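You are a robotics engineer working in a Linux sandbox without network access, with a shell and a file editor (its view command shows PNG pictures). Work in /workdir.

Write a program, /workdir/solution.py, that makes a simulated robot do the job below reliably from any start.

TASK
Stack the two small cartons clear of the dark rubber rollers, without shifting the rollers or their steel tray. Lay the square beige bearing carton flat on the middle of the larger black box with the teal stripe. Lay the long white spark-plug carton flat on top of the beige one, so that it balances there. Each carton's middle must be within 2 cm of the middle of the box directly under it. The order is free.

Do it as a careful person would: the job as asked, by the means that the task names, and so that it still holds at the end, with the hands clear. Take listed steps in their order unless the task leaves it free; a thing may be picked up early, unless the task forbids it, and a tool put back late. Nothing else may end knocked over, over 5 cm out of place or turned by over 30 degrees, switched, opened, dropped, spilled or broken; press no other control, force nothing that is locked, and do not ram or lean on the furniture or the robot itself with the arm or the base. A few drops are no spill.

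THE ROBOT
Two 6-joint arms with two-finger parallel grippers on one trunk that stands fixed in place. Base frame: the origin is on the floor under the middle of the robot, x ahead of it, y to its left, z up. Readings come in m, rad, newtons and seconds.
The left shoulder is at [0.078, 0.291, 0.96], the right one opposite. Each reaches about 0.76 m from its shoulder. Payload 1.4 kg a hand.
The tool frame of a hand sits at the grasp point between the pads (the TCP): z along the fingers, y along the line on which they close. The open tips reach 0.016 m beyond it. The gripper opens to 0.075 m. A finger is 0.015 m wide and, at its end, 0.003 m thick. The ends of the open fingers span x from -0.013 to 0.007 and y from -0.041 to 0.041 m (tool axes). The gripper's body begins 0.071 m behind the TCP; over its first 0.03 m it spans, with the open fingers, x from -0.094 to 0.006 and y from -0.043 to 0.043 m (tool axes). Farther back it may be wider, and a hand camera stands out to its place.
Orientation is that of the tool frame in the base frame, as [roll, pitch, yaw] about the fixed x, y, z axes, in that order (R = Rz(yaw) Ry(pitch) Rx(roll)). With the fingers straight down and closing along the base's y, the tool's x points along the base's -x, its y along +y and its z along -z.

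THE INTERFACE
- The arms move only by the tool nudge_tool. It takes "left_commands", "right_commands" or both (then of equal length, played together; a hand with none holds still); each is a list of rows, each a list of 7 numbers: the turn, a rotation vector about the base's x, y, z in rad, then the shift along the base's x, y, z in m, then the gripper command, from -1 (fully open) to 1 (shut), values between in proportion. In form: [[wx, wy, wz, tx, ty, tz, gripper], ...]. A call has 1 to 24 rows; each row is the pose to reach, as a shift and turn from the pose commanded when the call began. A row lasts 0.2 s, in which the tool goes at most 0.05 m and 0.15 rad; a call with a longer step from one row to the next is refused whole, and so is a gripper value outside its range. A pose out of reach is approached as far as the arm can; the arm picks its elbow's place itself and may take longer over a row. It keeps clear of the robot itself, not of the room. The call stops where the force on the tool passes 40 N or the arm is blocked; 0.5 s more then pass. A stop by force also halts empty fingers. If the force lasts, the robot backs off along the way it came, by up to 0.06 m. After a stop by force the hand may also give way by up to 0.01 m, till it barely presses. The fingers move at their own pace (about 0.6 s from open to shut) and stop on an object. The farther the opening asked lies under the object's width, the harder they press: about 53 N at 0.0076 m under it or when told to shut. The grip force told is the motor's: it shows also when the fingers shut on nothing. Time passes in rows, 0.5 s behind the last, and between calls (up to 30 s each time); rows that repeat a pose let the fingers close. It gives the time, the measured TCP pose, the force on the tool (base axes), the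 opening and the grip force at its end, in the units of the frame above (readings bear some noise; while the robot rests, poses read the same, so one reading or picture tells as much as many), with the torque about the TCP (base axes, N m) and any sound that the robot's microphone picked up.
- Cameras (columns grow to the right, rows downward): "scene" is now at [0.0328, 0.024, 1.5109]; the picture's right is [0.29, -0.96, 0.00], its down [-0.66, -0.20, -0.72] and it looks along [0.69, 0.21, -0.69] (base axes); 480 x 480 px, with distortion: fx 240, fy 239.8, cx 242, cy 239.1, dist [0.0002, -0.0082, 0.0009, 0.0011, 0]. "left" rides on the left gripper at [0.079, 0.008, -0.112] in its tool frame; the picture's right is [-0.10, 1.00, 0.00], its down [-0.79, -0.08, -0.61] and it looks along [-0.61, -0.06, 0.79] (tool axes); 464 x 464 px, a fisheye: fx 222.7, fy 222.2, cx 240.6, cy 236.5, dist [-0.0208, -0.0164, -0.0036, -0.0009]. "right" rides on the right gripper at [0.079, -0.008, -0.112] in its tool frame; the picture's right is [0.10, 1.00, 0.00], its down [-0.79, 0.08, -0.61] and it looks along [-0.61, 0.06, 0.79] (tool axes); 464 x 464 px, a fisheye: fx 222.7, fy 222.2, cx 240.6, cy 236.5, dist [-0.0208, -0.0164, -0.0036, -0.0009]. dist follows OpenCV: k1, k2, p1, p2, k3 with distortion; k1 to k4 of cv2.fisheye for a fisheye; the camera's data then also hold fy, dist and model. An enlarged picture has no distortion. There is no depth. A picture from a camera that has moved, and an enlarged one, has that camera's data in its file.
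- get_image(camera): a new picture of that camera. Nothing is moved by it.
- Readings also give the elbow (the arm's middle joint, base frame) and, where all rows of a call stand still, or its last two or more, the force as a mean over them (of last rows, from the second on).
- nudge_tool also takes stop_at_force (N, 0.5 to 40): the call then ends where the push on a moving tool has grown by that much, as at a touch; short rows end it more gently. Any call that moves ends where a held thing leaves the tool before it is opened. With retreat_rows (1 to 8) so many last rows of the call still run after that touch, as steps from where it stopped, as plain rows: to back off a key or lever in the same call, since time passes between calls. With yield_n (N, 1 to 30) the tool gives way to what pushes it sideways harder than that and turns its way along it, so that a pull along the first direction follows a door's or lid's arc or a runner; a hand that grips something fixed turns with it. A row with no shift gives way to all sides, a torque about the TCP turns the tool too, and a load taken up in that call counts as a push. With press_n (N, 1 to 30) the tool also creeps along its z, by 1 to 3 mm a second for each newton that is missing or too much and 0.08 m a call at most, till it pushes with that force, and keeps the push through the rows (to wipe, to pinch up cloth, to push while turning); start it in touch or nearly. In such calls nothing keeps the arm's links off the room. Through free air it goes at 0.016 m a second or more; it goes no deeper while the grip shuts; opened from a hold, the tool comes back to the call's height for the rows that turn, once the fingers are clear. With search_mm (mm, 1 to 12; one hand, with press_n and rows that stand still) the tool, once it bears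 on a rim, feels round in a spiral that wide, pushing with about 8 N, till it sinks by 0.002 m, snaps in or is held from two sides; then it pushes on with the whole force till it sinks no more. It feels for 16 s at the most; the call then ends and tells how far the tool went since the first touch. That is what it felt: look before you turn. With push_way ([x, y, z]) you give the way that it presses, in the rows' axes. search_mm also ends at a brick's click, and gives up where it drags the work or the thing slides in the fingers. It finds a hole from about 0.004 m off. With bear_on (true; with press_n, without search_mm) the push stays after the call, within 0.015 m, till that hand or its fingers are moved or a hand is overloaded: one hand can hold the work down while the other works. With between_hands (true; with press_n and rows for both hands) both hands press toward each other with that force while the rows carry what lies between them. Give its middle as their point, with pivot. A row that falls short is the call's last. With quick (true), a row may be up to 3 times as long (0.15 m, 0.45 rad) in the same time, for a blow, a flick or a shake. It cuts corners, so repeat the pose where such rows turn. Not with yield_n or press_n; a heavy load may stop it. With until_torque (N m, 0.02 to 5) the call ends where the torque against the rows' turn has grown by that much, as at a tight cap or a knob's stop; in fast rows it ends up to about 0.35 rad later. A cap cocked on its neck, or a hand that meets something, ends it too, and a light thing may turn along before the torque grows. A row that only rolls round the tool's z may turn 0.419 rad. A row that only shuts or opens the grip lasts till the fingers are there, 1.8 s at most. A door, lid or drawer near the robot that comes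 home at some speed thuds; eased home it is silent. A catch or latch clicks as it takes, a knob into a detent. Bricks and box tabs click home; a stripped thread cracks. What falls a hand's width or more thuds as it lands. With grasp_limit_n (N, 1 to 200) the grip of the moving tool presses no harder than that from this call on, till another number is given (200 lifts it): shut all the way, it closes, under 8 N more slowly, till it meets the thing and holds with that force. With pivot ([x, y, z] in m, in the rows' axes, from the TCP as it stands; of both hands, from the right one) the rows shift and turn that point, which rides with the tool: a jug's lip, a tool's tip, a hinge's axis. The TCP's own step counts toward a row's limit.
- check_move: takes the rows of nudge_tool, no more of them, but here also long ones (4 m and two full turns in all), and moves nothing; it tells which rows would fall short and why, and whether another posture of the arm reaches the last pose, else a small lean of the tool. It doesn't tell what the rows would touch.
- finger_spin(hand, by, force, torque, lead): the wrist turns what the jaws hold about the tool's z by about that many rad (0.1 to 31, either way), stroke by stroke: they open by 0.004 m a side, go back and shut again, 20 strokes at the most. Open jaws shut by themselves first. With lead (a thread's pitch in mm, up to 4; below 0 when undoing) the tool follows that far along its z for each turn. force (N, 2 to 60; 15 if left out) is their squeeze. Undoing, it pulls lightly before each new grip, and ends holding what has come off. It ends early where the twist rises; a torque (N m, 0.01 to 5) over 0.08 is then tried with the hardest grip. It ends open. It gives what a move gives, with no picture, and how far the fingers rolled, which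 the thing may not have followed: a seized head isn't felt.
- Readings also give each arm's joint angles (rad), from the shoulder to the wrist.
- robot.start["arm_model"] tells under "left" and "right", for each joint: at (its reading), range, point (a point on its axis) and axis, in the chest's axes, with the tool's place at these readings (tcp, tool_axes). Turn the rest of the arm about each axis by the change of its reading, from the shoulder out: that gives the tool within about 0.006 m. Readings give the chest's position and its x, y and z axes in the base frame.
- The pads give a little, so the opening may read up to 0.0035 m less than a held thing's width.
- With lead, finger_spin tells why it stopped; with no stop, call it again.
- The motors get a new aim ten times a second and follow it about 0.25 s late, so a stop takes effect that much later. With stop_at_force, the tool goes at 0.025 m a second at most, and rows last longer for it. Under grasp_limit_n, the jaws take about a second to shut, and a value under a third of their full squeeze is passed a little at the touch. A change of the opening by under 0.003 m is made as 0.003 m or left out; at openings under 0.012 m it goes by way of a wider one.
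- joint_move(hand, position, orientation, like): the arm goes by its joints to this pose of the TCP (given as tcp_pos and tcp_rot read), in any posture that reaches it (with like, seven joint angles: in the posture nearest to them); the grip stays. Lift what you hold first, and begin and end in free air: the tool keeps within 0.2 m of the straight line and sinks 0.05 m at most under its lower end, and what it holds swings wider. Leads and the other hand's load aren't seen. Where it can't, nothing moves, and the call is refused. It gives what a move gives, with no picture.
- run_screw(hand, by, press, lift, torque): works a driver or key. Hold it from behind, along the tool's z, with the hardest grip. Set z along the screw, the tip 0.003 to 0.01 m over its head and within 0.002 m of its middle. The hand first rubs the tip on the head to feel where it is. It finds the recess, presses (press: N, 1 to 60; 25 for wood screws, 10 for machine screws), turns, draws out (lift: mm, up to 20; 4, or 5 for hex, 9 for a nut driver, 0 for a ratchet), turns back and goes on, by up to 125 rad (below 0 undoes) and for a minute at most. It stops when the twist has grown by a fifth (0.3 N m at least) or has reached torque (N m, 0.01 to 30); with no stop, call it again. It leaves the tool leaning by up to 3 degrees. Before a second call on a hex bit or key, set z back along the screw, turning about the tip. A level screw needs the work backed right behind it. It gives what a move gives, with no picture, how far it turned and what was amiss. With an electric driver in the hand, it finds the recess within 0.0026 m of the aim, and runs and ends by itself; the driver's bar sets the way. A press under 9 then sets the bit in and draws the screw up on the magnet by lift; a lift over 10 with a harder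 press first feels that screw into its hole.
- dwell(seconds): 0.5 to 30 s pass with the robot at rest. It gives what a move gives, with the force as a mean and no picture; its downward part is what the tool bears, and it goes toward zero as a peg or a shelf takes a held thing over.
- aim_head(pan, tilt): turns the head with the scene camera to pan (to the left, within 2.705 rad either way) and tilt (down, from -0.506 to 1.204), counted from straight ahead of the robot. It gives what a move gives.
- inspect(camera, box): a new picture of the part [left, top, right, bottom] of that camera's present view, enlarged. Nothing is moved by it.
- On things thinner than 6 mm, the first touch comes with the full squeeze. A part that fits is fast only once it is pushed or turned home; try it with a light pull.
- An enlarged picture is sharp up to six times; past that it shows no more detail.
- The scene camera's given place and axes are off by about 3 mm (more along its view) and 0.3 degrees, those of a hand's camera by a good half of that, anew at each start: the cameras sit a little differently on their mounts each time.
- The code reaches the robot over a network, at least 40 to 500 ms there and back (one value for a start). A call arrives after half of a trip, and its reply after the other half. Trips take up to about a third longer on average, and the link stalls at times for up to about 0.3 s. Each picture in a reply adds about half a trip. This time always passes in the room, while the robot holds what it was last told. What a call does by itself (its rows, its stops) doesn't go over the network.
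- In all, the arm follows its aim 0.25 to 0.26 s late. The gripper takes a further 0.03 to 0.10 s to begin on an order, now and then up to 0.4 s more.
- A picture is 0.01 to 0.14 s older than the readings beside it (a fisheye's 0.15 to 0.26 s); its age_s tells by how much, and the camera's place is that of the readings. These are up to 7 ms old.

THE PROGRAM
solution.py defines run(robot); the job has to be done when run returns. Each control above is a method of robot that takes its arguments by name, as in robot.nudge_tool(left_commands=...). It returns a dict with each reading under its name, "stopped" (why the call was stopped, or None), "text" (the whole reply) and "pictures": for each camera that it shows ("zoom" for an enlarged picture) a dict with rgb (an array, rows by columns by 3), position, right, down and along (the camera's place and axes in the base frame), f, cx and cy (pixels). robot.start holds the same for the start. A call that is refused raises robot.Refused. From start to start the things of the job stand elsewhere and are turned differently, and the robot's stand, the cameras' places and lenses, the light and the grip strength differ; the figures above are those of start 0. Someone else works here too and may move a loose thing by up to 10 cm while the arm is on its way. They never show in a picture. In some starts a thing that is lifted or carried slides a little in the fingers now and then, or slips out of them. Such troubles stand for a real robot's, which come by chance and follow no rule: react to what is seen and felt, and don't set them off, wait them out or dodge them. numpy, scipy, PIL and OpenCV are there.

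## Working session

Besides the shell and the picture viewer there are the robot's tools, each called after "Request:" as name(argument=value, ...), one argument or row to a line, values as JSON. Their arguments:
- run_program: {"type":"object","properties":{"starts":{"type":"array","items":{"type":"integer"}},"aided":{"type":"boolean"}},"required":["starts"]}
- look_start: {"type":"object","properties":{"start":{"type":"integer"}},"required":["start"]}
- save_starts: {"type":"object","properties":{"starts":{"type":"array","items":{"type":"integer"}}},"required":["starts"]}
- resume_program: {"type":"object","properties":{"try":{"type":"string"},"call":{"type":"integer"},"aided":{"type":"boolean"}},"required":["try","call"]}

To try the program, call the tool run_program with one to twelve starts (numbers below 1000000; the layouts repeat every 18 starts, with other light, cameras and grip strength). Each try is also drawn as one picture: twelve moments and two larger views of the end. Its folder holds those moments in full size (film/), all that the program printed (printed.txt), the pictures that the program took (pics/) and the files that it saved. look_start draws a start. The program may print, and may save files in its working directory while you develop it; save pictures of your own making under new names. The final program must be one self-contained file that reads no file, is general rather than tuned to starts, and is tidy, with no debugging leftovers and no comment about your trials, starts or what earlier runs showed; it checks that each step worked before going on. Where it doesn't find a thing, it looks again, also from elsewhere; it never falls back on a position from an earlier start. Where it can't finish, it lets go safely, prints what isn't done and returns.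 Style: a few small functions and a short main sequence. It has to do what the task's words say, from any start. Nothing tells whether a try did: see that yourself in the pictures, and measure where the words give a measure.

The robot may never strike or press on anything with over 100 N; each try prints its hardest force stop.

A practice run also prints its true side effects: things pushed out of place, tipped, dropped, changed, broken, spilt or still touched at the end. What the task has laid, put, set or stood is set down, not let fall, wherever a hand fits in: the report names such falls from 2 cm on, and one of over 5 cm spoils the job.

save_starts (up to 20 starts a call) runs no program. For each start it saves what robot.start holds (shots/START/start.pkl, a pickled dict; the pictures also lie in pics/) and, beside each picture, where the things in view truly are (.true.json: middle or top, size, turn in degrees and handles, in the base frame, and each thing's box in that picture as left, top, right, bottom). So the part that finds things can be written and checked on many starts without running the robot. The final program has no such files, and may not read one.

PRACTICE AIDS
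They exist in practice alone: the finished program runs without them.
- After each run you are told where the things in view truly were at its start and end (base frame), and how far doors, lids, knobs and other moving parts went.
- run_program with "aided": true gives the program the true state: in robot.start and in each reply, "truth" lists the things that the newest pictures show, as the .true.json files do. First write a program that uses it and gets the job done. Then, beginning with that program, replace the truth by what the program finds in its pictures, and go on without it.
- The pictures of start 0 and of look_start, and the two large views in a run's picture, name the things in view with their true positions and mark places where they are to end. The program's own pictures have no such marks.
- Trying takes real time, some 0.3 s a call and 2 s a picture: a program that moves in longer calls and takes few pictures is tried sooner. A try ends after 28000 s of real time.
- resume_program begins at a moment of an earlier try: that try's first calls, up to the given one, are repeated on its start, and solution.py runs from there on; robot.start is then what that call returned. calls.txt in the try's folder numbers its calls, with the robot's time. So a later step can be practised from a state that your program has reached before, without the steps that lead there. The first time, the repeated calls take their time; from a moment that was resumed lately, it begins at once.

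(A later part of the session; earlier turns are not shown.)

```bash
cd /workdir; sed -n 1,420p solution.py
```

```text
"""Stack the bearing carton on the black box and the spark-plug carton on the bearing carton.

The things are found by fitting boxes of their sizes to the pictures. Each round surveys the table, plans the
next transfer and carries it out under the hand camera, until a survey shows the finished stack.
Poses are 4x4 matrices in the base frame; lengths are in metres.
"""
from collections import namedtuple
from itertools import product

import cv2
import numpy as np
from numpy.linalg import inv, norm
from scipy.spatial.transform import Rotation

SIZE = {
    "beige": np.array([0.055, 0.055, 0.020]),
    "white": np.array([0.085, 0.028, 0.028]),
    "black": np.array([0.140, 0.090, 0.040]),
    "tray": np.array([0.180, 0.130, 0.025]),
    "press": np.array([0.160, 0.180, 0.260]),
    "table": np.array([0.500, 0.600, 0.030]),
}
BASE = {"beige": "black", "white": "beige"}  # what each carton is to lie on
CARTONS = tuple(BASE)
OFF_MIDDLE = 0.015  # the 2 cm that are allowed, less what the pictures may be out
STRIPE = (-0.0137, 0.018)  # the teal band across the black box's top
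ROLLERS, ROLLER_RADIUS = np.array([(0, y, 0.007) for y in (-0.037, 0, 0.037)]), 0.0165  # their middles in the tray
TABLE_TOP = 0.80
# The table's middle and the fixed parts round it (middle, size), counted from the middle of the green press.
TABLE = (-0.114, -0.122, -0.145)
FIXTURES = (
    ((-0.185, 0.54, 0.07), (0.53, 0.60, 0.52)),  # blast cabinet
    ((-0.47, 0.34, 0.005), (0.04, 0.06, 0.08)),  # its valve
    ((-0.105, -0.065, 0.02), (0.04, 0.02, 0.12)),  # handle of the press
    ((-0.02, -0.34, -0.05), (0.26, 0.17, 0.16)),  # corner with the jug
)
DEG = np.pi / 180
RNG = np.random.default_rng(0)


class Trouble(Exception):
    """A step has not worked."""


# ---------------------------------------------------------------- geometry

def pose(shift=(0, 0, 0), turn=(0, 0, 0)):
    """Pose(s) from shift(s) and rotation vector(s)."""
    shift, turn = np.broadcast_arrays(np.asarray(shift, float), np.asarray(turn, float))
    out = np.zeros(shift.shape[:-1] + (4, 4))
    out[..., :3, :3] = Rotation.from_rotvec(turn.reshape(-1, 3).copy()).as_matrix().reshape(turn.shape + (3,))
    out[..., :3, 3], out[..., 3, 3] = shift, 1
    return out


def apply(poses, points):
    return points @ np.swapaxes(poses[..., :3, :3], -1, -2) + poses[..., None, :3, 3]


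def ramp(value, low, high):
    return np.clip((value - low) / (high - low), 0, 1)


def unit(vectors):
    return vectors / norm(vectors, axis=-1, keepdims=True)


def difference(start, goal):
    """The shift and the rotation vector, in base axes, that lead from one pose to another."""
    return goal[:3, 3] - start[:3, 3], Rotation.from_matrix(goal[:3, :3] @ start[:3, :3].T).as_rotvec()


def between(start, goal, pace):
    """Poses along the straight way from one pose to another, no farther apart than the pace."""
    shift, turn = difference(start, goal)
    share = np.linspace(0, 1, int(max(norm(shift), 0.1 * norm(turn)) / pace) + 2)[:, None]
    return pose(start[:3, 3] + share * shift, share * turn) @ pose(-start[:3, 3]) @ start


def lean(place):
    return np.arccos(min(abs(place[2, 2]), 1))


def levelled(place, middle):
    return pose(middle, (0, 0, np.arctan2(place[1, 0], place[0, 0])))


def alike(name):
    """The turns that leave a box looking the same."""
    cube = pose(turn=Rotation.create_group("O").as_rotvec())
    return cube[norm(abs(SIZE[name] @ cube[:, :3, :3]) - SIZE[name], axis=1) < 1e-6]


def upright(name, place):
    return max(place @ alike(name), key=lambda other: other[2, 2])


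def skin(name):
    """Points all over a box, in its frame."""
    return np.array([p for p in product(np.linspace(-1, 1, 5), repeat=3) if max(map(abs, p)) == 1]) * SIZE[name] / 2


def boxes_of(things, without=()):
    return [(place, SIZE[name]) for name, place in things.items() if name not in without]


def solids(world, without=()):
    """All that the hands have to keep clear of, as boxes with a padding round them: (pose, size, padding)."""
    fixed = [(pose(world["press"][:3, 3] + middle), size) for middle, size in FIXTURES]
    rollers = [(world["tray"] @ pose(middle), (0.11, 0, 0), ROLLER_RADIUS) for middle in ROLLERS]
    return rollers + [(*box, 0) for box in fixed + boxes_of(world, without)]


def distance(points, obstacles):
    """Signed distance from each point to the nearest of the solids."""
    nearest = np.full(points.shape[:-1], np.inf)
    for place, size, padding in obstacles:
        over = abs((points - place[:3, 3]) @ place[:3, :3]) - np.asarray(size) / 2
        nearest = np.minimum(nearest, norm(over.clip(0), axis=-1) + over.max(-1).clip(None, 0) - padding)
    return nearest


def hidden(eye, points, boxes):
    """Which points are behind one of the boxes (pose, size), seen from the eye."""
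    out = np.zeros(len(points), bool)
    for place, size in boxes:
        start, ends = apply(inv(place), eye[None]), apply(inv(place), points)
        cuts = (np.outer((-0.5, 0.5), np.asarray(size) - 0.003)[:, None] - start) / (ends - start + 1e-12)
        enter, leave = cuts.min(0).max(1), cuts.max(0).min(1)
        out |= (enter < leave) & (leave > 0) & (enter < 1)
    return out


def top_of(world, name):
    return world[name][:3, 3] + (0, 0, SIZE[name][2] / 2)


def rests_on(world, name):
    """Whether a carton lies flat on top of its base, near enough to the middle."""
    offset = world[name][:3, 3] - top_of(world, BASE[name])
    return norm(offset[:2]) < OFF_MIDDLE and abs(offset[2] - SIZE[name][2] / 2) < 0.006 and lean(world[name]) < 8 * DEG


# ---------------------------------------------------------------- seeing

SLOPES = 12  # edge maps, one for each direction of a line in the picture
COLOURS = ("beige", "white", "black", "teal", "press", "table", "rubber")


def edge_maps(rgb):
    """For each slope, how clearly a straight edge runs through each pixel (0 to 1)."""
    img = cv2.GaussianBlur(rgb.astype(np.float32), (0, 0), 0.7)
    light = cv2.GaussianBlur(img.mean(2), (0, 0), 5) + 25
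    img = cv2.transform(img, np.array([[0.33, 0.33, 0.33], [1, -1, 0], [0.5, 0.5, -1]]))
    dx, dy = (cv2.Sobel(img, -1, *d, scale=1 / 8) for d in ((1, 0), (0, 1)))
    v, u = np.mgrid[-6:7, -6:7]
    maps = []
    for slope in np.arange(SLOPES) * np.pi / SLOPES:
        c, s = float(np.cos(slope)), float(np.sin(slope))
        line = np.exp(-((u * c + v * s) / 4) ** 2 - ((v * c - u * s) / 0.7) ** 2)
        maps.append(norm(cv2.filter2D(dy * c - dx * s, -1, line / line.sum()), axis=2) / light)
    strongest = cv2.dilate(np.max(maps, 0), np.ones((5, 5)))
    return [(m / (strongest + 0.012)) ** 2 for m in maps]


def colour_maps(rgb):
    """How well each pixel fits each of COLOURS, judged against the picture's own grey."""
    log = np.log(cv2.GaussianBlur(rgb.astype(np.float32), (0, 0), 1) + 8)
    tone = np.dstack([log[..., 0] - log[..., 1], log[..., 1] - log[..., 2], log.mean(2)])
    red, yellow, light = np.moveaxis(tone - np.median(tone[rgb.max(2) > 25], 0), 2, 0)
    teal = ramp(red, -0.15, -0.35) * ramp(yellow, 0.2, 0.08)
    return [
        ramp(yellow, 0.07, 0.17) * ramp(red, -0.08, 0.02) * ramp(red, 0.5, 0.35) * ramp(light, -0.8, 0.2),
        ramp(light, 0.1, 0.75) * ramp(yellow, 0.18, 0.08),
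        ramp(light, 0.0, -0.35) * ramp(np.hypot(red, yellow), 0.4, 0.25),
        cv2.morphologyEx(teal, cv2.MORPH_CLOSE, np.ones((13, 13))),
        ramp(red, -0.1, -0.25) * ramp(yellow, 0.05, 0.2),
        ramp(abs(light), 0.5, 0.25) * ramp(np.hypot(red, yellow), 0.2, 0.1),
        ramp(light, -0.35, -0.65) * ramp(np.hypot(red, yellow), 0.25, 0.15),
    ]


class View:
    """A picture, as edge and colour maps at three degrees of blur, with its camera."""

    def __init__(self, camera, frame=np.eye(4)):
        self.camera, self.eye = camera, apply(frame, np.array([camera["position"]]))[0]
        self.axes = frame[:3, :3] @ np.array([camera[k] for k in ("right", "down", "along")]).T
        self.height, self.width = camera["rgb"].shape[:2]
        edges, colours = edge_maps(camera["rgb"]), colour_maps(camera["rgb"])
        self.levels = []
        for blur in (3, 1, 0):
            wide = [cv2.dilate(m, np.ones((2 * blur + 1,) * 2)) for m in edges] + colours
            maps = [cv2.GaussianBlur(m, (0, 0), blur + 0.3)[1:-1, 1:-1] for m in wide]
            self.levels.append(np.vstack([np.pad(m, 1) for m in maps]).astype(np.float32))

    def project(self, points):
        cam = self.camera
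        x, y, z = np.moveaxis(((points - self.eye) @ self.axes).astype(np.float32), -1, 0)
        if cam.get("model") == "fisheye":
            side = np.hypot(x, y) + 1e-9
            angle = np.arctan2(side, z).clip(0, 1.4)
            scale = angle * np.polyval(np.float32([*cam["dist"][::-1], 1]), angle ** 2) / side
        else:
            scale = 1 / np.maximum(z, 1e-3)
        return np.stack([cam["cx"] + cam["f"] * x * scale, cam["cy"] + cam.get("fy", cam["f"]) * y * scale], -1)

    def shows(self, pixels):
        inside = ((pixels > 4) & (pixels < (self.width - 5, self.height - 5))).all(-1)
        if self.camera.get("model") == "fisheye":
            inside &= norm(pixels - (self.camera["cx"], self.camera["cy"]), axis=-1) < 0.485 * self.width
        return inside

    def match(self, level, marks, poses):
        """How well the marks meet their maps for each of the poses (0 to 1)."""
        points, layers, weights = marks
        pixels = self.project(apply(poses, points))
        u = pixels[..., 0].clip(0, self.width - 1)
        v = pixels[..., 1].clip(0, self.height - 1) + self.height * layers
        return cv2.remap(self.levels[level], u.astype(np.float32), v.astype(np.float32), cv2.INTER_LINEAR) @ weights


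def outline(name, eye):
    """Edges (start, end, weight) and coloured spots of a box that face the eye, in the box's frame."""
    half, axes = SIZE[name] / 2, np.eye(3)
    edges, spots = [], []
    for a, b, c in ((0, 1, 2), (1, 2, 0), (2, 0, 1)):
        for sb, sc in product((-1, 1), repeat=2):
            faces = int(sb * eye[b] > half[b]) + int(sc * eye[c] > half[c])
            middle = (sb * axes[b] + sc * axes[c]) * half
            if faces:
                edges.append((middle - axes[a] * half, middle + axes[a] * half, 1 / faces))
        facing = (abs(eye[a]) - half[a]) / norm(eye) * half[b] * half[c]
        for u, v in product((-0.8, -0.27, 0.27, 0.8), repeat=2):
            if facing > 0:
                spots.append(((np.sign(eye[a]) * axes[a] + u * axes[b] + v * axes[c]) * half, name, facing))
    if name == "black" and eye[2] > half[2]:
        edges += [(np.array([-half[0], y, half[2]]), np.array([half[0], y, half[2]]), 1) for y in STRIPE]
        spots = [s for s in spots if s[0][2] < half[2] or abs(s[0][1]) > 0.02]
        share = sum(s[2] for s in spots) / 16
        spots += [((x, y, half[2]), "teal", share) for x in np.linspace(-0.06, 0.06, 8) for y in (-0.007, 0.011)]
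    if name == "tray":
        spots = [((x, y, 0.02), "rubber", 1) for x in (-0.04, -0.015, 0.015, 0.04) for y in (-0.043, -0.03, 0)]
        spots += [((x, y, -half[2]), "table", 1) for x in (-0.11, 0.12) for y in (-0.08, 0, 0.08)]
        for middle, side in product(ROLLERS, (-1, 1)):
            rim = middle + side * ROLLER_RADIUS * unit(np.cross(axes[0], eye - middle))
            edges.append((rim - 0.06 * axes[0], rim + 0.06 * axes[0], 0.6))
    return edges, spots


def marks_of(view, name, place, boxes=()):
    """Points of a box that the view should show, the map that each should meet, and their weights."""
    edges, spots = outline(name, apply(inv(place), view.eye[None])[0])
    steps = np.linspace(0.08, 0.92, 8)[:, None]
    rim = apply(place, np.vstack([a + steps * (b - a) for a, b, _ in edges]))
    ahead = apply(place, np.vstack([a + (steps + 0.05) * (b - a) for a, b, _ in edges]))
    run = view.project(ahead) - view.project(rim)
    slopes = np.round(np.arctan2(run[:, 1], run[:, 0]) / np.pi * SLOPES) % SLOPES
    along = np.sqrt(norm(run, axis=1) + 1e-6) * np.repeat([e[2] for e in edges], len(steps))
    area = np.array([s[2] for s in spots])
    points = np.vstack([rim, apply(place, np.array([s[0] for s in spots]))])
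    layers = np.r_[slopes, [SLOPES + COLOURS.index(s[1]) for s in spots]]
    weights = np.r_[0.7 * along / along.sum(), 0.3 * area / area.sum()]
    seen = view.shows(view.project(points)) & ~hidden(view.eye, points, boxes)
    return points, layers, weights * seen / max(weights @ seen, 0.4)


def fit(views, things, frame, spread, boxes=(), names=None):
    """The common move that lays the things on their pictures, and their match (by differential evolution).

    spread: how far they may be off, as three shifts along and three turns about the frame's axes.
    boxes: what else may hide them.  names: the things that count, if not all do.
    """
    def moves(z):
        return frame @ pose(z[:, :3] * spread[:3], z[:, 3:] * spread[3:]) @ inv(frame)

    def marks_after(view, move):
        moved = {name: move @ place for name, place in things.items()}
        each = [marks_of(view, name, moved[name], [*boxes, *boxes_of(moved, [name])]) for name in names or things]
        points, layers, weights = (np.concatenate(part) for part in zip(*each))
        return apply(inv(move), points), layers, weights / max(weights.sum(), 1)

    def score(z):
        tried = moves(z)
        return np.mean([view.match(level, its, tried) for view, its in zip(views, marks)], 0) - 0.004 * (z ** 2).sum(1)

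    count = 250 if len(names or things) > 1 else 150
    crowd, best = RNG.normal(size=(count * 10, 6)) * (np.asarray(spread) > 0), np.eye(4)
    for level in range(3):
        marks = [marks_after(view, best) for view in views]
        crowd = crowd[np.argsort(-score(crowd))[:count]]
        scores = score(crowd)
        for _ in range(20):
            leaders = crowd[RNG.choice(np.argsort(-scores)[:count // 4], count)]
            step = leaders - crowd + RNG.permutation(crowd) - RNG.permutation(crowd)
            trial = crowd + RNG.uniform(0.3, 1, (count, 1)) * step
            gain = score(trial) - scores
            crowd[gain > 0], scores = trial[gain > 0], scores + gain.clip(0)
        best = moves(crowd[[scores.argmax()]])[0]
    return best, float(np.mean([view.match(2, marks_after(view, best), best[None]) for view in views]))


# ---------------------------------------------------------------- finding

ON_LEVEL = (0.008, 0.008, 0, 0, 0, 0.15)  # spreads for fit: a box that stands on a known level
ALONG_SIGHT = (0.007, 0.007, 0.025, 0.15, 0.15, 0.15)  # a loose carton, in the camera's axes
TURNS = {"press": (0, 1), "tray": (-45, 46), "black": (0, 360), "beige": (0, 90), "white": (0, 180)}  # degrees
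FOUND = {"press": 0.45, "tray": 0.42, "black": 0.42, "beige": 0.44, "white": 0.56, "covered": 0.37, "tumbled": 0.4}
FLAT_BONUS = 0.12  # a carton is taken to lie flat unless a leaning one matches better by this much


def best_fit(views, name, guesses, spread, boxes=()):
    """The best fit of a box from several first guesses, as (pose, match)."""
    found = []
    for place in guesses:
        frame = pose(place[:3, 3])
        if spread is ALONG_SIGHT:
            frame[:3, :3] = views[0].axes
        move, match = fit(views, {name: place}, frame, spread, boxes)
        found.append((move @ place, match))
    return max(found, key=lambda one: one[1])


def scan(views, name, places, shifts, count):
    """Try each of the poses with each of the shifts; gives the few that meet the pictures best."""
    grid = pose(shifts)
    scores = np.array([sum(view.match(0, marks_of(view, name, place), grid) for view in views) for place in places])
    return [grid[scores[i].argmax()] @ places[i] for i in np.argsort(-scores.max(1))[:count]]


def turned(name, middle):
    return [pose(middle, (0, 0, turn * DEG)) for turn in range(*TURNS[name], 15)]


def level_grid(pitch, count):
    return pitch * np.array(list(product(range(-count, count + 1), range(-count, count + 1), [0])))


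def find(view, name, middle, reach=(0.18, 0.3), boxes=()):
    """Search the table round the middle for a box that lies about flat; gives its pose and match."""
    height = TABLE_TOP + (0.04 if name in CARTONS else SIZE[name][2] / 2)
    xs, ys = (np.arange(0.06 - r, r, 0.12) + m for m, r in zip(middle, reach))
    places = [place for spot in product(xs, ys, [height]) for place in turned(name, spot)]
    guesses = scan([view], name, places, level_grid(0.008, 7), 5)
    return best_fit([view], name, guesses, ALONG_SIGHT if name in CARTONS else ON_LEVEL, boxes)


def find_tumbled(views, world, name, middle):
    """Search several views for a carton that lies anyhow, near where the first view shows the middle."""
    places = pose(middle, Rotation.from_quat(RNG.normal(size=(400, 4))).as_rotvec())
    ways = np.array([*views[0].axes.T[:2], unit(middle - views[0].eye)])
    shifts = 0.006 * np.array(list(product(range(-3, 4), range(-3, 4), range(-6, 7)))) @ ways
    options = []
    for guess in scan(views, name, places, shifts, 10):
        place, match = best_fit(views, name, [guess], ALONG_SIGHT, boxes_of(world, [name]))
        sunk = -distance(apply(place, skin(name)), solids(world, [name, "tray"])).min()
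        options.append((upright(name, place), match - 0.3 * ramp(sunk, 0.005, 0.035)))
    return max(options, key=lambda option: option[1])


def settle(views, world, name, place, match, boxes):
    """Pictures tell distance badly, so slide a carton along the line of sight till it rests on something.

    It is taken to lie flat where that fits the pictures about as well. Gives its pose and match.
    """
    sight, around, half = unit(place[:3, 3] - views[0].eye), solids(world, [name]), SIZE[name][2] / 2
    slides = np.linspace(-1, 1, 81) * (0.04 if len(views) == 1 else 0.005)
    places = pose(np.outer(slides, sight)) @ place
    gaps = distance(apply(places, skin(name)), around).min(1)
    leaning = places[np.argmin(abs(gaps) + 0.05 * abs(slides))], match
    roller_bed = (world["tray"] @ pose(ROLLERS[1]), (0.12, 0.107, 2 * ROLLER_RADIUS))
    supports, flats = [(*box, 0) for box in (roller_bed, *boxes_of(world, [name]))], []
    for support, size, _ in supports:
        slide = (support[2, 3] + size[2] / 2 + half - place[2, 3]) / sight[2]
        middle = place[:3, 3] + slide * sight
        if abs(slide) < 0.07 and abs(distance(middle, supports) - half) < 0.002:
            guesses = [levelled(place, middle), *scan(views, name, turned(name, middle), level_grid(0.003, 4), 1)]
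            flats.append(best_fit(views, name, guesses, ON_LEVEL, boxes))
    return max([leaning, *flats], key=lambda option: option[1] - (option is leaning) * FLAT_BONUS / len(views))


def stack_in(view, black, loose):
    """The cartons as a stack on the black box, if that fits the view about as well as the white's loose fit; or {}."""
    stack, least = {}, {"white": max(loose - FLAT_BONUS, FOUND["white"]), "beige": FOUND["covered"]}
    for name, rise in (("white", 0.054), ("beige", 0.03)):
        guesses = turned(name, black[:3, 3] + (0, 0, rise))
        stack[name], match = best_fit([view], name, guesses, ON_LEVEL, boxes_of(stack))
        if match < least[name]:
            return {}
    return stack


def work_middle(press):
    """The middle of the table's front part, where the work lies."""
    return np.r_[press[:2, 3] + TABLE[:2] - (0.08, 0), TABLE_TOP]


def read_table(view, world):
    """Look in a view for the things that the world still lacks, and put those that are found into it."""
    seen, fits = {}, {}
    for name in ("white", "beige", "black", "tray"):
        if name not in world:
            boxes = boxes_of(seen, ["black"])
            fits[name] = (*find(view, name, work_middle(world["press"]), boxes=boxes), boxes)
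            if fits[name][1] > FOUND[name]:
                seen[name] = fits[name][0]
    world.update({name: seen[name] for name in seen if name not in CARTONS})
    if "tray" in world and "black" in world:
        if "white" in fits and "beige" in fits:
            world.update(stack_in(view, world["black"], fits["white"][1]))
        for name in CARTONS:
            if name in seen and name not in world:
                world[name] = upright(name, settle([view], world, name, *fits[name])[0])


def pixel_box(view, middle, radius):
    u, v = view.project(middle)
    half = min(view.camera["f"] * radius / norm(middle - view.eye), u, v, view.width - u, view.height - v)
    return [round(float(side)) for side in (u - half, v - half, u + half, v + half)]
```

```bash
cd /workdir; sed -n 420,972p solution.py
```

```text
# ---------------------------------------------------------------- planning

SHOULDER = {"left": (0.06, 0.3, 0.96), "right": (0.06, -0.3, 0.96)}
UPPER_ARM, FOREARM = 0.264, 0.252
WRIST = (-0.044, 0, -0.166)  # in the tool frame
# Balls (x, y, z, radius) in the tool frame that fill a finger (y from its pad) and the rest of the hand.
FINGER = np.array([(x, r, z, r) for z, r, back in (
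    (0.014, 0.002, -0.008), (0.005, 0.003, -0.012), (-0.005, 0.004, -0.018), (-0.015, 0.005, -0.025),
    (-0.027, 0.007, -0.035), (-0.04, 0.009, -0.05), (-0.06, 0.012, -0.08)) for x in (0.007 - r, back)])
HAND = np.array([(x, y, -0.085, 0.024) for x in (-0.015, -0.072) for y in (-0.025, 0.025)] + [
    (0.05, 0, -0.125, 0.012), (-0.044, 0, -0.13, 0.035), (-0.044, 0, -0.18, 0.045), (-0.11, 0, -0.17, 0.035)])
CAMERA = {"left": (0.088, 0.008, -0.124, 0.016), "right": (0.088, -0.008, -0.124, 0.016)}
WIDEST = 0.075
OPENING = {"beige": WIDEST, "white": 0.056}
TIP_DEPTH = 0.0055  # how far the fingertips reach down past a carton's middle
# Grasps to choose from: the pads' yaw and roll against the carton's sides and the fingers' tilt (degrees),
# the shift along the carton, how much shallower than TIP_DEPTH, and the share of the usual gap beside it.
PLAIN = ((0, -6, 6, -11, 11), (0,), range(0, 76, 3), (0, -0.007), (0,), (1,))
CRAMPED = ((0, -10, 10), (-8, 8, *range(-45, 46, 15)), range(-12, 97, 6), 0.014 * np.arange(-2, 3), (0, 0.006),
           (0.7, 0.5, 0.3))
ON_EDGE = ((0,), (-105, -90, -75, 75, 90, 105), range(0, 76, 3), (0, -0.01), (0.012, 0.018), (1, 0.7, 0.5))
CHOICES = (PLAIN, CRAMPED, ON_EDGE)

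# place is the tool's pose; held is the carton's pose in the tool frame once the pads have squared it up.
Grasp = namedtuple("Grasp", "cost place opening held")
Plan = namedtuple("Plan", "arm name grasp base spot landing")


def tool(place, heading, tilt):
    """Tool pose with level pads, its fingers leaning from straight down by tilt toward the heading."""
    return pose(place, (0, 0, heading)) @ pose(turn=(0, np.pi - tilt, 0))


def raised(tools, height):
    """Tool pose(s) on the way up from a grasp, along the pads: higher and a little nearer to the robot."""
    back = unit(np.cross((0, 0, 1), tools[..., :3, 1]))
    return pose(height * (0.35 * back + np.cross(tools[..., :3, 1], back))) @ tools


def posture(arm, tools):
    """For each tool pose: the reach left over, the wrist's sideways bend and roll, and points along the forearm."""
    tools, up = tools @ inv(arm.error), np.array([0, 0, 1])
    centre = apply(tools, np.array([WRIST]))[:, 0] - SHOULDER[arm.side]
    out = unit(centre * (1, 1, 0))
    across = np.cross(up, out)
    bend = (tools[:, :3, 2] * across).sum(1).clip(-1, 1)
    link = unit(tools[:, :3, 2] - bend[:, None] * across)
    roll = np.arccos((np.cross(across, link) * tools[:, :3, 0]).sum(1).clip(-1, 1))
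    wrist = centre - 0.074 * link - 0.02 * out
    span = norm(wrist, axis=1)
    fold = np.arccos(((UPPER_ARM ** 2 + span ** 2 - FOREARM ** 2) / (2 * UPPER_ARM * span)).clip(-1, 1))
    rise = (np.arcsin(wrist[:, 2] / span) + fold)[:, None]
    elbow = UPPER_ARM * (np.cos(rise) * out + np.sin(rise) * up)
    forearm = np.linspace(elbow, wrist, 6, axis=1) + (0.02 * out + SHOULDER[arm.side])[:, None]
    return UPPER_ARM + FOREARM - span, abs(np.arcsin(bend)), roll, forearm


def room(arm, tools, opening, obstacles):
    """For each tool pose, the gap that the fingers keep from the solids, and that of the rest of the arm."""
    finger = FINGER + np.outer(opening, (0, 0.5, 0, 0))[:, None]
    fingers, hand = np.hstack([finger, finger * (1, -1, 1, 1)]), np.vstack([HAND, CAMERA[arm.side]])
    gaps = [(distance(apply(tools, balls[..., :3]), obstacles) - balls[..., 3]).min(1) for balls in (fingers, hand)]
    return gaps[0], np.minimum(gaps[1], distance(posture(arm, tools)[3], obstacles).min(1) - 0.04)


def strain(arm, tools, opening, obstacles, care):
    """How awkward it is to come down to each tool pose; infinite where the margins (times care) are not kept."""
    spare, bend, roll, _ = posture(arm, tools)
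    opening = np.broadcast_to(opening, spare.shape)
    cost = ramp(spare, 0.03, 0.005) + ramp(spare, 0.015, 0.003) + 0.6 * bend ** 2 + 0.3 * roll ** 2
    cost[(spare < 0.003 + 0.004 * care) | (bend > 1.2) | (roll > 1.85) | (abs(tools[:, 2, 1]) > 0.9)] = np.inf
    for height in (0, 0.03, 0.07):
        left = np.isfinite(cost)
        if left.any():
            fingers, rest = room(arm, raised(tools[left], height), opening[left], obstacles)
            tight = (fingers < 0.002 * care - 0.001) | (rest < 0.004 + 0.006 * care)
            cost[left] += np.where(tight, np.inf, ramp(fingers, 0.004, 0) + 2 * ramp(rest, 0.03, 0.005) ** 2)
    return cost


def grasps(arm, world, name, choices, care=1):
    """The Grasps by which an arm can take a carton by two sides, best first."""
    half, sides = SIZE[name] / 2, range(0, 360, 90 if name == "beige" else 180)
    side, yaw, roll, tilt, along, shallow, share = np.array(list(product(sides, *choices))).T
    sin, cos = np.sin(tilt * DEG), np.cos(tilt * DEG)
    square = pose(np.c_[along - 0.007 * sin, 0 * sin, 0.016 * cos + 0.007 * sin + shallow - TIP_DEPTH],
                  np.outer(np.pi - tilt * DEG, (0, 1, 0)))
    tools = world[name] @ pose(turn=np.outer(side + yaw, (0, 0, DEG))) @ pose(turn=np.outer(roll, (DEG, 0, 0))) @ square
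    across = 2 * (half[1] * abs(np.cos(roll * DEG)) + half[2] * abs(np.sin(roll * DEG)))
    opening = np.minimum(across + share * (OPENING[name] - 2 * half[1]), WIDEST)
    cost = (yaw / 10) ** 2 + abs(roll) / 20 + ((tilt - 35) / 50) ** 2
    squared = 90 * np.round(roll / 90)
    bite = half[2] + TIP_DEPTH - shallow - half[1] * abs(np.tan((roll - squared) * DEG))  # of the upper finger
    cost += 50 * abs(along) + 120 * shallow + 3 * (1 - share) + 2 * ramp(bite, 0.005, 0.002) * (squared == 0)
    firm = (abs(along) < half[0] - 0.012) & (shallow < half[1] - 0.007)
    firm &= (abs(roll - squared) <= 15) | (shallow == 0) & (name == "white")
    cost[~firm] = np.inf
    cost[firm] += strain(arm, tools[firm], opening[firm], solids(world, [name]), care)
    held = inv(pose(turn=np.outer(squared, (DEG, 0, 0))) @ square)
    return [Grasp(cost[i], tools[i], opening[i], held[i]) for i in np.argsort(cost) if np.isfinite(cost[i])]


def landings(name, held, spot):
    """Tool poses that set a held carton on a spot, flat or one edge first, with the cost of that lean."""
    askew = np.clip(np.arctan2(-held[1, 2], held[1, 1]), -60 * DEG, 60 * DEG)  # any steeper, it might stay on edge
    rolls = np.linspace(0, askew, 4) if abs(askew) > 8 * DEG else [0]
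    turn, tip, roll = np.array(list(product(np.arange(0, 360, 10) * DEG, np.arange(-10, 11, 5) * DEG, rolls))).T
    flat = pose(spot + (0, 0, SIZE[name][2] / 2), np.outer(turn, (0, 0, 1)))
    cartons = flat @ pose(turn=np.outer(tip, (0, 1, 0))) @ pose(turn=np.outer(roll, (1, 0, 0)))
    points = apply(cartons, skin(name))
    cartons[:, :3, 3] += (apply(flat, skin(name)) - points)[range(len(flat)), points[..., 2].argmin(1)]
    return cartons @ inv(held), 1.2 * (tip / (10 * DEG)) ** 2 + 3 * abs(roll)


def best_landing(arm, world, name, held, spot, care, near=None):
    """The best way to set a held carton on a spot, as (cost, tool pose); near: a pose to keep to if it can."""
    tools, cost = landings(name, held, spot)
    if near is not None:
        cost = cost + 7 * norm((tools - near)[:, :3, :3], axis=(1, 2))
    cost = cost + strain(arm, tools, OPENING[name], solids(world, [name]), care)
    return cost.min(), tools[cost.argmin()]


def best_transfer(arms, world, name, base, spot, choices, care=1):
    """The best Plan to bring a carton to a spot in one go; None if there is none."""
    best, limit = None, np.inf
    for arm in arms:
        tried = []
        for grasp in grasps(arm, world, name, choices, care):
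            if grasp.cost < limit and len(tried) < 40 and not any(np.allclose(grasp.held, held) for held in tried):
                tried.append(grasp.held)
                cost, landing = best_landing(arm, world, name, grasp.held, spot, care)
                if grasp.cost + cost < limit:
                    best, limit = Plan(arm, name, grasp, base, spot, landing), grasp.cost + cost
    return best


def free_spots(world, name):
    """Places on the table with room for a carton, those that suit both arms first."""
    radius = norm(SIZE[name][:2]) / 2
    ranges = (np.arange(radius + 0.01 - half, half - radius, 0.02) for half in SIZE["table"][:2] / 2)
    spots = top_of(world, "table") + np.array(list(product(*ranges, [0])))
    gaps = distance(spots + (0, 0, 0.01), solids(world, [name, "table"])) - radius
    farthest = np.max([norm((spots - shoulder)[:, :2], axis=1) for shoulder in SHOULDER.values()], 0)
    return [spots[i] for i in np.argsort(farthest - 2 * gaps.clip(0, 0.04)) if gaps[i] > 0.015]


def set_aside(arms, world, name, goal, choices):
    """A Plan that brings a carton to a place on the table from which it can go on to its goal; or None."""
    able = [arm for arm in arms if grasps(arm, world, name, choices)]
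    for spot in free_spots(world, name)[:40]:
        plan = best_transfer(able, world, name, "table", spot, choices)
        if plan:
            after = levelled(plan.landing @ plan.grasp.held, spot + (0, 0, SIZE[name][2] / 2))
            if best_transfer(arms, {**world, name: after}, name, BASE[name], goal, PLAIN):
                return plan
    return None


def white_in_the_way(arms, world):
    """Whether the white carton lies on the beige one or on the black box, or hampers the hands at the beige one."""
    gaps = [norm((world["white"] - world[other])[:2, 3]) for other in ("beige", "black")]
    aloft = world["white"][2, 3] > TABLE_TOP + 0.03
    if aloft and (gaps[0] < 0.05 or gaps[1] < 0.09):
        return True
    cleared = {name: place for name, place in world.items() if name != "white"}
    for choices in CHOICES:
        now, later = ([grasp.cost for arm in arms for grasp in grasps(arm, things, "beige", choices)]
                      for things in (world, cleared))
        if later:
            return not now or aloft and min(now) > min(later) + 2
    return False


def next_step(arms, world):
    """The Plan for what is to be moved next."""
    based = rests_on(world, "beige")
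    name = "white" if based or white_in_the_way(arms, world) else "beige"
    direct = based or name == "beige"
    goal = top_of(world, BASE[name]) if direct else top_of(world, "black") + (0, 0, SIZE["beige"][2])
    for choices in CHOICES:
        plan = direct and best_transfer(arms, world, name, BASE[name], goal, choices)
        plan = plan or set_aside(arms, world, name, goal, choices)
        if plan:
            return plan
    raise Trouble(f"no hand can get at the {name} carton")


# ---------------------------------------------------------------- acting

PARK = {"left": tool((0.20, 0.27, 1.0), 0, 0), "right": tool((0.22, -0.33, 1.0), 0, 0)}
READY = {"left": tool((0.33, 0.13, 1.0), -0.25, 0.5), "right": tool((0.33, -0.17, 1.0), 0.25, 0.5)}
SAFE_HEIGHT = TABLE_TOP + 0.16
CARRY_GAP = 0.022
HOIST = 4 * DEG
GRIP_FORCE, TOUCH_FORCE = 12, 4
SAG = 0.02  # a free hand may stay this far under its command
TOUCHING, PRESSING = 0.012, 0.024  # this far over it, something may hold it up; this far, something does
SLOW, STEADY, BRISK = 0.002, 0.012, 0.03  # paces, for each row
WIDE, NARROW = (0.01, 0.015, 0.02), (0.004,)  # how far a hand may be off: at first, and once measured
FROM_ABOVE = (0.012, 0.012, 0.0025, 0.01, 0.01, 0.05)  # spreads for one thing, with x along the hand's heading
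FROM_CLOSE = (0.0015, 0.003, 0.003, 0.006, 0.006, 0.03)
SIGHTED = {"all": 0.38, "one": 0.35, "held": 0.4}  # least matches in a hand's view
ATTEMPTS = 12


class Arm:
    """One arm. Its true tool pose is the read one times an error, which the hand camera keeps measuring."""

    def __init__(self, robot, side):
        self.robot, self.side, self.reply = robot, side, robot.start
        self.error, self.opening, self.closed, self.load = np.eye(4), WIDEST, False, {}
        self.command = self.reading()[2, 3]  # the height that the hand has been told

    def reading(self):
        turn = Rotation.from_euler("xyz", self.reply[f"{self.side}_tcp_rot"]).as_rotvec()
        return pose(self.reply[f"{self.side}_tcp_pos"], turn)

    def place(self):
        return self.reading() @ self.error

    def lag(self):
        return self.reading()[2, 3] - self.command

    def width(self):
        return self.reply[f"{self.side}_width"]

    def holds(self, name):
        if name not in self.load:
            return False
        across = SIZE[name][abs(self.load[name][1, :3]).argmax()]
        return across - 0.005 < self.width() < norm(SIZE[name][1:]) + 0.003

    def play(self, steps, **options):
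        """Run rows of turns and shifts; gives why they were stopped, if they were."""
        grip = 1.0 if self.closed else 1 - 2 * float(self.opening) / WIDEST
        rows = [[*map(float, step), grip] for step in steps]
        self.reply = self.robot.nudge_tool(**{f"{self.side}_commands": rows}, **options)
        self.command = self.reading()[2, 3] if self.reply["stopped"] else self.command + rows[-1][5]
        return self.reply["stopped"]

    def move(self, goal, pace=STEADY):
        """Go straight to a pose, starting and stopping gently."""
        shift, turn = difference(self.reading(), goal @ inv(self.error))
        count = min(int(max(norm(shift) / pace, norm(turn) / 0.09)) + 1, 23)
        shares = np.sin(np.linspace(0, np.pi / 2, count + 1)[1:]) ** 2
        if self.play(np.outer([*shares, 1], np.r_[turn, shift])):
            raise Trouble(f"the {self.side} arm was {self.reply['stopped']}")

    def reach_out(self, goal):
        """Bring the parked hand to a pose over the table, or short of it: a nearly straight arm would swing."""
        short = max(0.035 - posture(self, goal[None])[0][0], 0)
        self.move(READY[self.side], BRISK)
        self.move(pose(short * unit((SHOULDER[self.side] - goal[:3, 3]) * (1, 1, 0))) @ goal, BRISK)

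    def hoist(self):
        """Rise a little by the shoulder alone. In a straight rise the other joints start first and drag the load."""
        shoulder = pose((0, 0, self.lag())) @ pose(SHOULDER[self.side])
        wrist = (inv(shoulder) @ self.reading() @ pose(WRIST))[:3, 3]
        swing = shoulder @ pose(turn=HOIST * unit(np.cross(wrist, (0, 0, 1)))) @ inv(shoulder)
        self.move(swing @ self.place(), SLOW)

    def glide(self, goal):
        """Go to a pose or somewhat over it, however the joints sag."""
        self.move(pose((0, 0, max(self.lag() + SAG, 0.005))) @ goal)

    def descend(self, goal, steered=True):
        """Come down to a pose by ever shorter steps, as the joints stick and slip.

        Unless steered, the hand keeps to its line but for sideways: a joint that has to turn back may let it drop.
        """
        for _ in range(10):
            offset = (self.place() - goal)[:3, 3]
            aside, height = offset @ goal[:3, 1], max(offset[2] / 2 - 0.004, 0)
            if offset[2] < 0.002 and abs(aside) < 0.002 and (norm(offset[:2]) < 0.005 or not steered):
                return
            if offset[2] < 0.006 and self.lag() > TOUCHING and not steered:
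                return
            if not -2 * SAG < self.lag() < PRESSING:
                raise Trouble(f"the {self.side} hand has met something")
            if steered:
                self.move(raised(goal, height))
            else:
                self.move(pose(-aside * goal[:3, 1]) @ raised(self.place(), min(height - offset[2], 0)), SLOW)

    def sink(self, depth):
        """Go down slowly, by that much at most, until the load bears on something."""
        self.play(np.outer(np.linspace(0, depth, 13)[1:], (0, 0, 0, 0, 0, -1)), stop_at_force=TOUCH_FORCE)

    def open(self, opening):
        self.opening, self.closed, self.load = opening, False, {}
        self.play(np.zeros((2, 6)))

    def shut(self):
        self.closed = True
        self.play(np.zeros((4, 6)), grasp_limit_n=GRIP_FORCE)

    def look(self):
        """The hand camera's view, in the tool's frame, once the arm has come to rest."""
        for _ in range(5):
            before = self.reading()
            self.play(np.zeros((1, 6)))
            if norm((self.reading() - before)[:3, 3]) < 0.0006:
                break
        return View(self.robot.get_image(camera=self.side)["pictures"][self.side], inv(self.reading()))

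    def compare(self, view, world, names, frame, spread):
        """The move, in the tool frame, that takes the named things to where a view shows them; and its match."""
        seen = {name: inv(self.place()) @ place for name, place in world.items()}
        fingers = [(pose((-0.04, y * (self.width() / 2 + 0.0125), -0.03)), (0.095, 0.025, 0.09)) for y in (-1, 1)]
        return fit([view], seen, frame, spread, fingers + boxes_of(self.load), names)

    def locate(self, view, world, names, reaches):
        """Correct the hand's error by where it sees the named things together; tells whether they were there."""
        for reach in reaches:
            move, match = self.compare(view, world, names, np.eye(4), reach * np.array([1, 1, 1, 6, 6, 6]))
            if match > SIGHTED["all"]:
                self.error = self.error @ inv(move)
                return True
        return False

    def sight(self, view, world, name, spread, limit):
        """The pose in which a view shows one thing; None if that is not within the limit of its place."""
        frame = inv(self.place()) @ levelled(self.place(), world[name][:3, 3])
        move, match = self.compare(view, world, [name], frame, spread)
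        seen = self.place() @ move @ inv(self.place()) @ world[name]
        return seen if match > SIGHTED["one"] and norm((seen - world[name])[:3, 3]) < limit else None

    def home_on(self, view, world, name):
        """Correct the hand's error by one thing, if it is there. That gives a shift, but too little to tell a turn."""
        seen = self.sight(view, world, name, FROM_CLOSE, 0.005)
        if seen is None:  # the whole table tells whether it is the hand that is off
            located = self.locate(view, world, list(world), NARROW)
            eye = apply(self.place(), view.eye[None])[0]
            if hidden(eye, top_of(world, name)[None], boxes_of(world, [name]))[0]:
                return located
            seen = self.sight(view, world, name, FROM_CLOSE, 0.009)
        if seen is not None:
            self.error = inv(self.reading()) @ pose((world[name] - seen)[:3, 3]) @ self.place()
        return seen is not None

    def park(self):
        """Take the hand out of the head's view. What it still holds is first lowered on to whatever is below."""
        if any(map(self.holds, self.load)):
            self.sink(0.12)
        if self.closed:
            self.open(self.opening)
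        if self.place()[0, 3] > READY[self.side][0, 3]:
            self.move(raised(self.place(), max(SAFE_HEIGHT - self.place()[2, 3], 0.0)), 0.02)
            self.move(READY[self.side], BRISK)
        if norm(difference(self.reading(), PARK[self.side])[0]) > 0.03:
            self.move(PARK[self.side] @ self.error, BRISK)
        self.command = self.reading()[2, 3]


def head_survey(robot, pan, tilt):
    """What the head camera finds on the table, and its view."""
    robot.aim_head(pan=pan, tilt=tilt)
    view = View(robot.get_image(camera="scene")["pictures"]["scene"])
    press, match = find(view, "press", (0.8, 0), (0.3, 0.42))
    if match < FOUND["press"]:
        return {}, view
    view = View(robot.inspect(camera="scene", box=pixel_box(view, work_middle(press), 0.34))["pictures"]["zoom"])
    press = find(view, "press", press[:2, 3], (0.06, 0.06))[0]
    world = {"press": press, "table": pose(press[:3, 3] + TABLE)}
    read_table(view, world)
    return world, view


def hand_views(arms, world, spot):
    """Views of a spot from each hand, in the base frame."""
    views, middle = [], work_middle(world["press"])
    x, y = middle[:2] + (spot - middle)[:2].clip((-0.1, -0.15), (0.02, 0.15))
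    for arm, side in zip(arms, (1, -1)):
        arm.reach_out(tool((x - 0.07, y + 0.04 * side, SAFE_HEIGHT), -0.25 * side, 28 * DEG))
        view = arm.look()
        if arm.locate(view, world, [name for name in world if name not in CARTONS], WIDE):
            views.append(View(view.camera, arm.place() @ inv(arm.reading())))
        arm.park()
    return views


def examine(arms, head, world, name):
    """The pose of a carton that may lie anyhow, from the head's view and the hands' together."""
    middle, boxes = work_middle(world["press"]), boxes_of(world, [name])
    hint = world[name] if name in world else find(head, name, middle, boxes=boxes)[0]
    views = [head, *hand_views(arms, world, hint[:3, 3])]
    for first in range(len(views)):
        if first:
            hint = find(views[first], name, middle, boxes=boxes)[0]
        leaning = find_tumbled(views[first:] + views[:first], world, name, hint[:3, 3])
        place, match = settle(views, world, name, *leaning, boxes)
        if match > FOUND["tumbled"] and len(views) > 1:
            return place
    raise Trouble(f"the {name} carton is not to be seen")


def survey(robot, arms, disturbed):
    """Where everything is. The hands help to look for what the head does not find and what may have tumbled."""
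    world, head = {}, None
    for pan, tilt in ((0, 0.88), (0.2, 0.8), (-0.2, 0.95)):
        if len(world) < len(SIZE):
            world, head = max((world, head), head_survey(robot, pan, tilt), key=lambda found: len(found[0]))
    if world and not {"tray", "black"} <= set(world):
        for view in hand_views(arms, world, work_middle(world["press"])):
            read_table(view, world)
    if not {"tray", "black"} <= set(world):
        raise Trouble("the tray or the black box is not to be seen")
    for name in CARTONS:
        if name not in world or disturbed and not rests_on(world, name):
            world[name] = examine(arms, head, world, name)
    return world


def approach(arm, world, name, grasp):
    """Come down to a grasp, steering by the hand camera until the fingers stand just over the carton."""
    for looks, height in enumerate((0.055, 0.025, 0.025, 0.025)):
        arm.descend(raised(grasp.place, height), steered=looks < 2)
        if not arm.home_on(arm.look(), world, name):
            raise Trouble(f"the {name} carton is not where it was")
        if looks and abs((inv(grasp.place) @ arm.place())[1, 3]) < 0.002:
            break
    arm.descend(grasp.place, steered=False)


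def pick(plan, world):
    """Take a carton out of the world into the hand."""
    arm, name = plan.arm, plan.name
    above = raised(plan.grasp.place, 0.1)
    above[2, 3], arm.opening = max(above[2, 3], SAFE_HEIGHT), plan.grasp.opening
    arm.reach_out(above)
    view = arm.look()
    if not arm.locate(view, world, list(world), WIDE):
        raise Trouble(f"the {arm.side} hand does not see the table as it was")
    world[name] = arm.sight(view, world, name, FROM_ABOVE, 0.015)
    if world[name] is None:
        raise Trouble(f"the {name} carton is not where it was")
    ways = product((0.5, 0), CHOICES)
    plans = (best_transfer([arm], world, name, plan.base, plan.spot, choices, care) for care, choices in ways)
    plan = next(filter(None, plans), None)
    if plan is None:
        raise Trouble(f"the {arm.side} arm has no room for the {name} carton")
    arm.opening = plan.grasp.opening
    approach(arm, world, name, plan.grasp)
    arm.shut()
    lay_at, arm.load = inv(arm.place()) @ world.pop(name), {name: plan.grasp.held}
    if not arm.holds(name):
        raise Trouble(f"the fingers missed the {name} carton")
    if arm.width() > SIZE[name][1] + 0.004:  # held by its edges, as it lay
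        arm.load[name] = min(lay_at @ alike(name), key=lambda held: norm(held - plan.grasp.held))


def check_hold(arm, view, name):
    """Make sure that the carton is still in the hand, and measure how it has slid there."""
    if not arm.holds(name):
        raise Trouble(f"the {name} carton is no longer in the hand")
    roll = 0.03 + 12 * max(arm.width() - SIZE[name][1], 0)
    move, match = fit([view], arm.load, arm.load[name], (0.006, 0.0015, 0.006, roll, 0, 0.03))
    if match > SIGHTED["held"]:
        arm.load[name] = move @ arm.load[name]


def watch(arm, world, name, base=None):
    """Take a look on the way: at the carton in the hand, at the table and, if one is named, at the base."""
    view = arm.look()
    check_hold(arm, view, name)
    arm.locate(view, world, list(world), NARROW)
    if base in BASE.values() and not arm.home_on(view, world, base):
        raise Trouble(f"the {base} box is not where it was")


def least_lift(arm, world, name, path):
    """How far a path has to be raised for the hand and its load to pass clear of everything."""
    obstacles, options = solids(world), []
    for height in np.arange(0.016, 0.12, 0.005):
        tools = raised(path, height)
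        load = apply(tools @ arm.load[name], skin(name))
        gap = min(np.min(room(arm, tools, arm.width(), obstacles)), distance(load, obstacles).min())
        options.append((min(gap, CARRY_GAP), -height))
    return -max(options)[1]


def carry(arm, world, name, landing):
    """Bring the carton over its landing in short stages, each as low as is safe."""
    stages, height = between(arm.place(), landing, 0.055), 0
    arm.hoist()
    for here, there in zip(stages, stages[1:]):
        before, height = height, least_lift(arm, world, name, between(here, there, 0.01))
        if height > before:
            arm.glide(raised(here, height))
        watch(arm, world, name)
        arm.glide(raised(there, height))


def lay(arm, world, name, base, spot):
    """Set the held carton down on a spot of a box or of the table, and take the hand away."""
    def landing_for(care, near=None):
        cost, landing = best_landing(arm, world, name, arm.load[name], spot, care, near)
        if np.isinf(cost):
            raise Trouble(f"the {arm.side} arm has no room to lay the {name} carton")
        return landing

    landing = landing_for(0.5)
    carry(arm, world, name, landing)
    for height in (0.016, 0.005):
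        watch(arm, world, name, base)
        landing = landing_for(0, landing)
        arm.descend(pose((0, 0, height)) @ landing)
    arm.sink(0.02)
    arm.open(OPENING[name])
    arm.move(raised(arm.place(), 0.05))


def spare_spot(arm, world, name, base):
    """Where the held carton can be put down on the table, well away from a base that may have moved."""
    for spot in free_spots(world, name):
        clear = base == "table" or norm(spot - world[base][:3, 3]) > 0.22
        if clear and np.isfinite(best_landing(arm, world, name, arm.load[name], spot, 0.8)[0]):
            return spot
    raise Trouble(f"there is no place to put the {name} carton down")


def transfer(plan, world):
    """Carry out a Plan. If the carton cannot be laid as planned, it is put on the table."""
    pick(plan, world)
    try:
        lay(plan.arm, world, plan.name, plan.base, plan.spot)
    except Trouble:
        if plan.arm.holds(plan.name):
            lay(plan.arm, world, plan.name, "table", spare_spot(plan.arm, world, plan.name, plan.base))
        raise


def run(robot):
    arms, undone, disturbed = [Arm(robot, "left"), Arm(robot, "right")], CARTONS, False
    for attempt in range(ATTEMPTS + 1):
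        try:
            for arm in arms:
                arm.park()
            world = survey(robot, arms, disturbed)
            undone = [name for name in CARTONS if not rests_on(world, name)]
            if not undone or attempt == ATTEMPTS:
                break
            transfer(next_step(arms, world), world)
        except (Trouble, robot.Refused) as trouble:
            disturbed = True
            print(f"Looking again: {trouble}.")
    for name in undone:
        print(f"Not done: the {name} carton does not lie on the middle of the {BASE[name]} box.")
    if not undone:
        print("Both cartons are stacked on the black box.")
```

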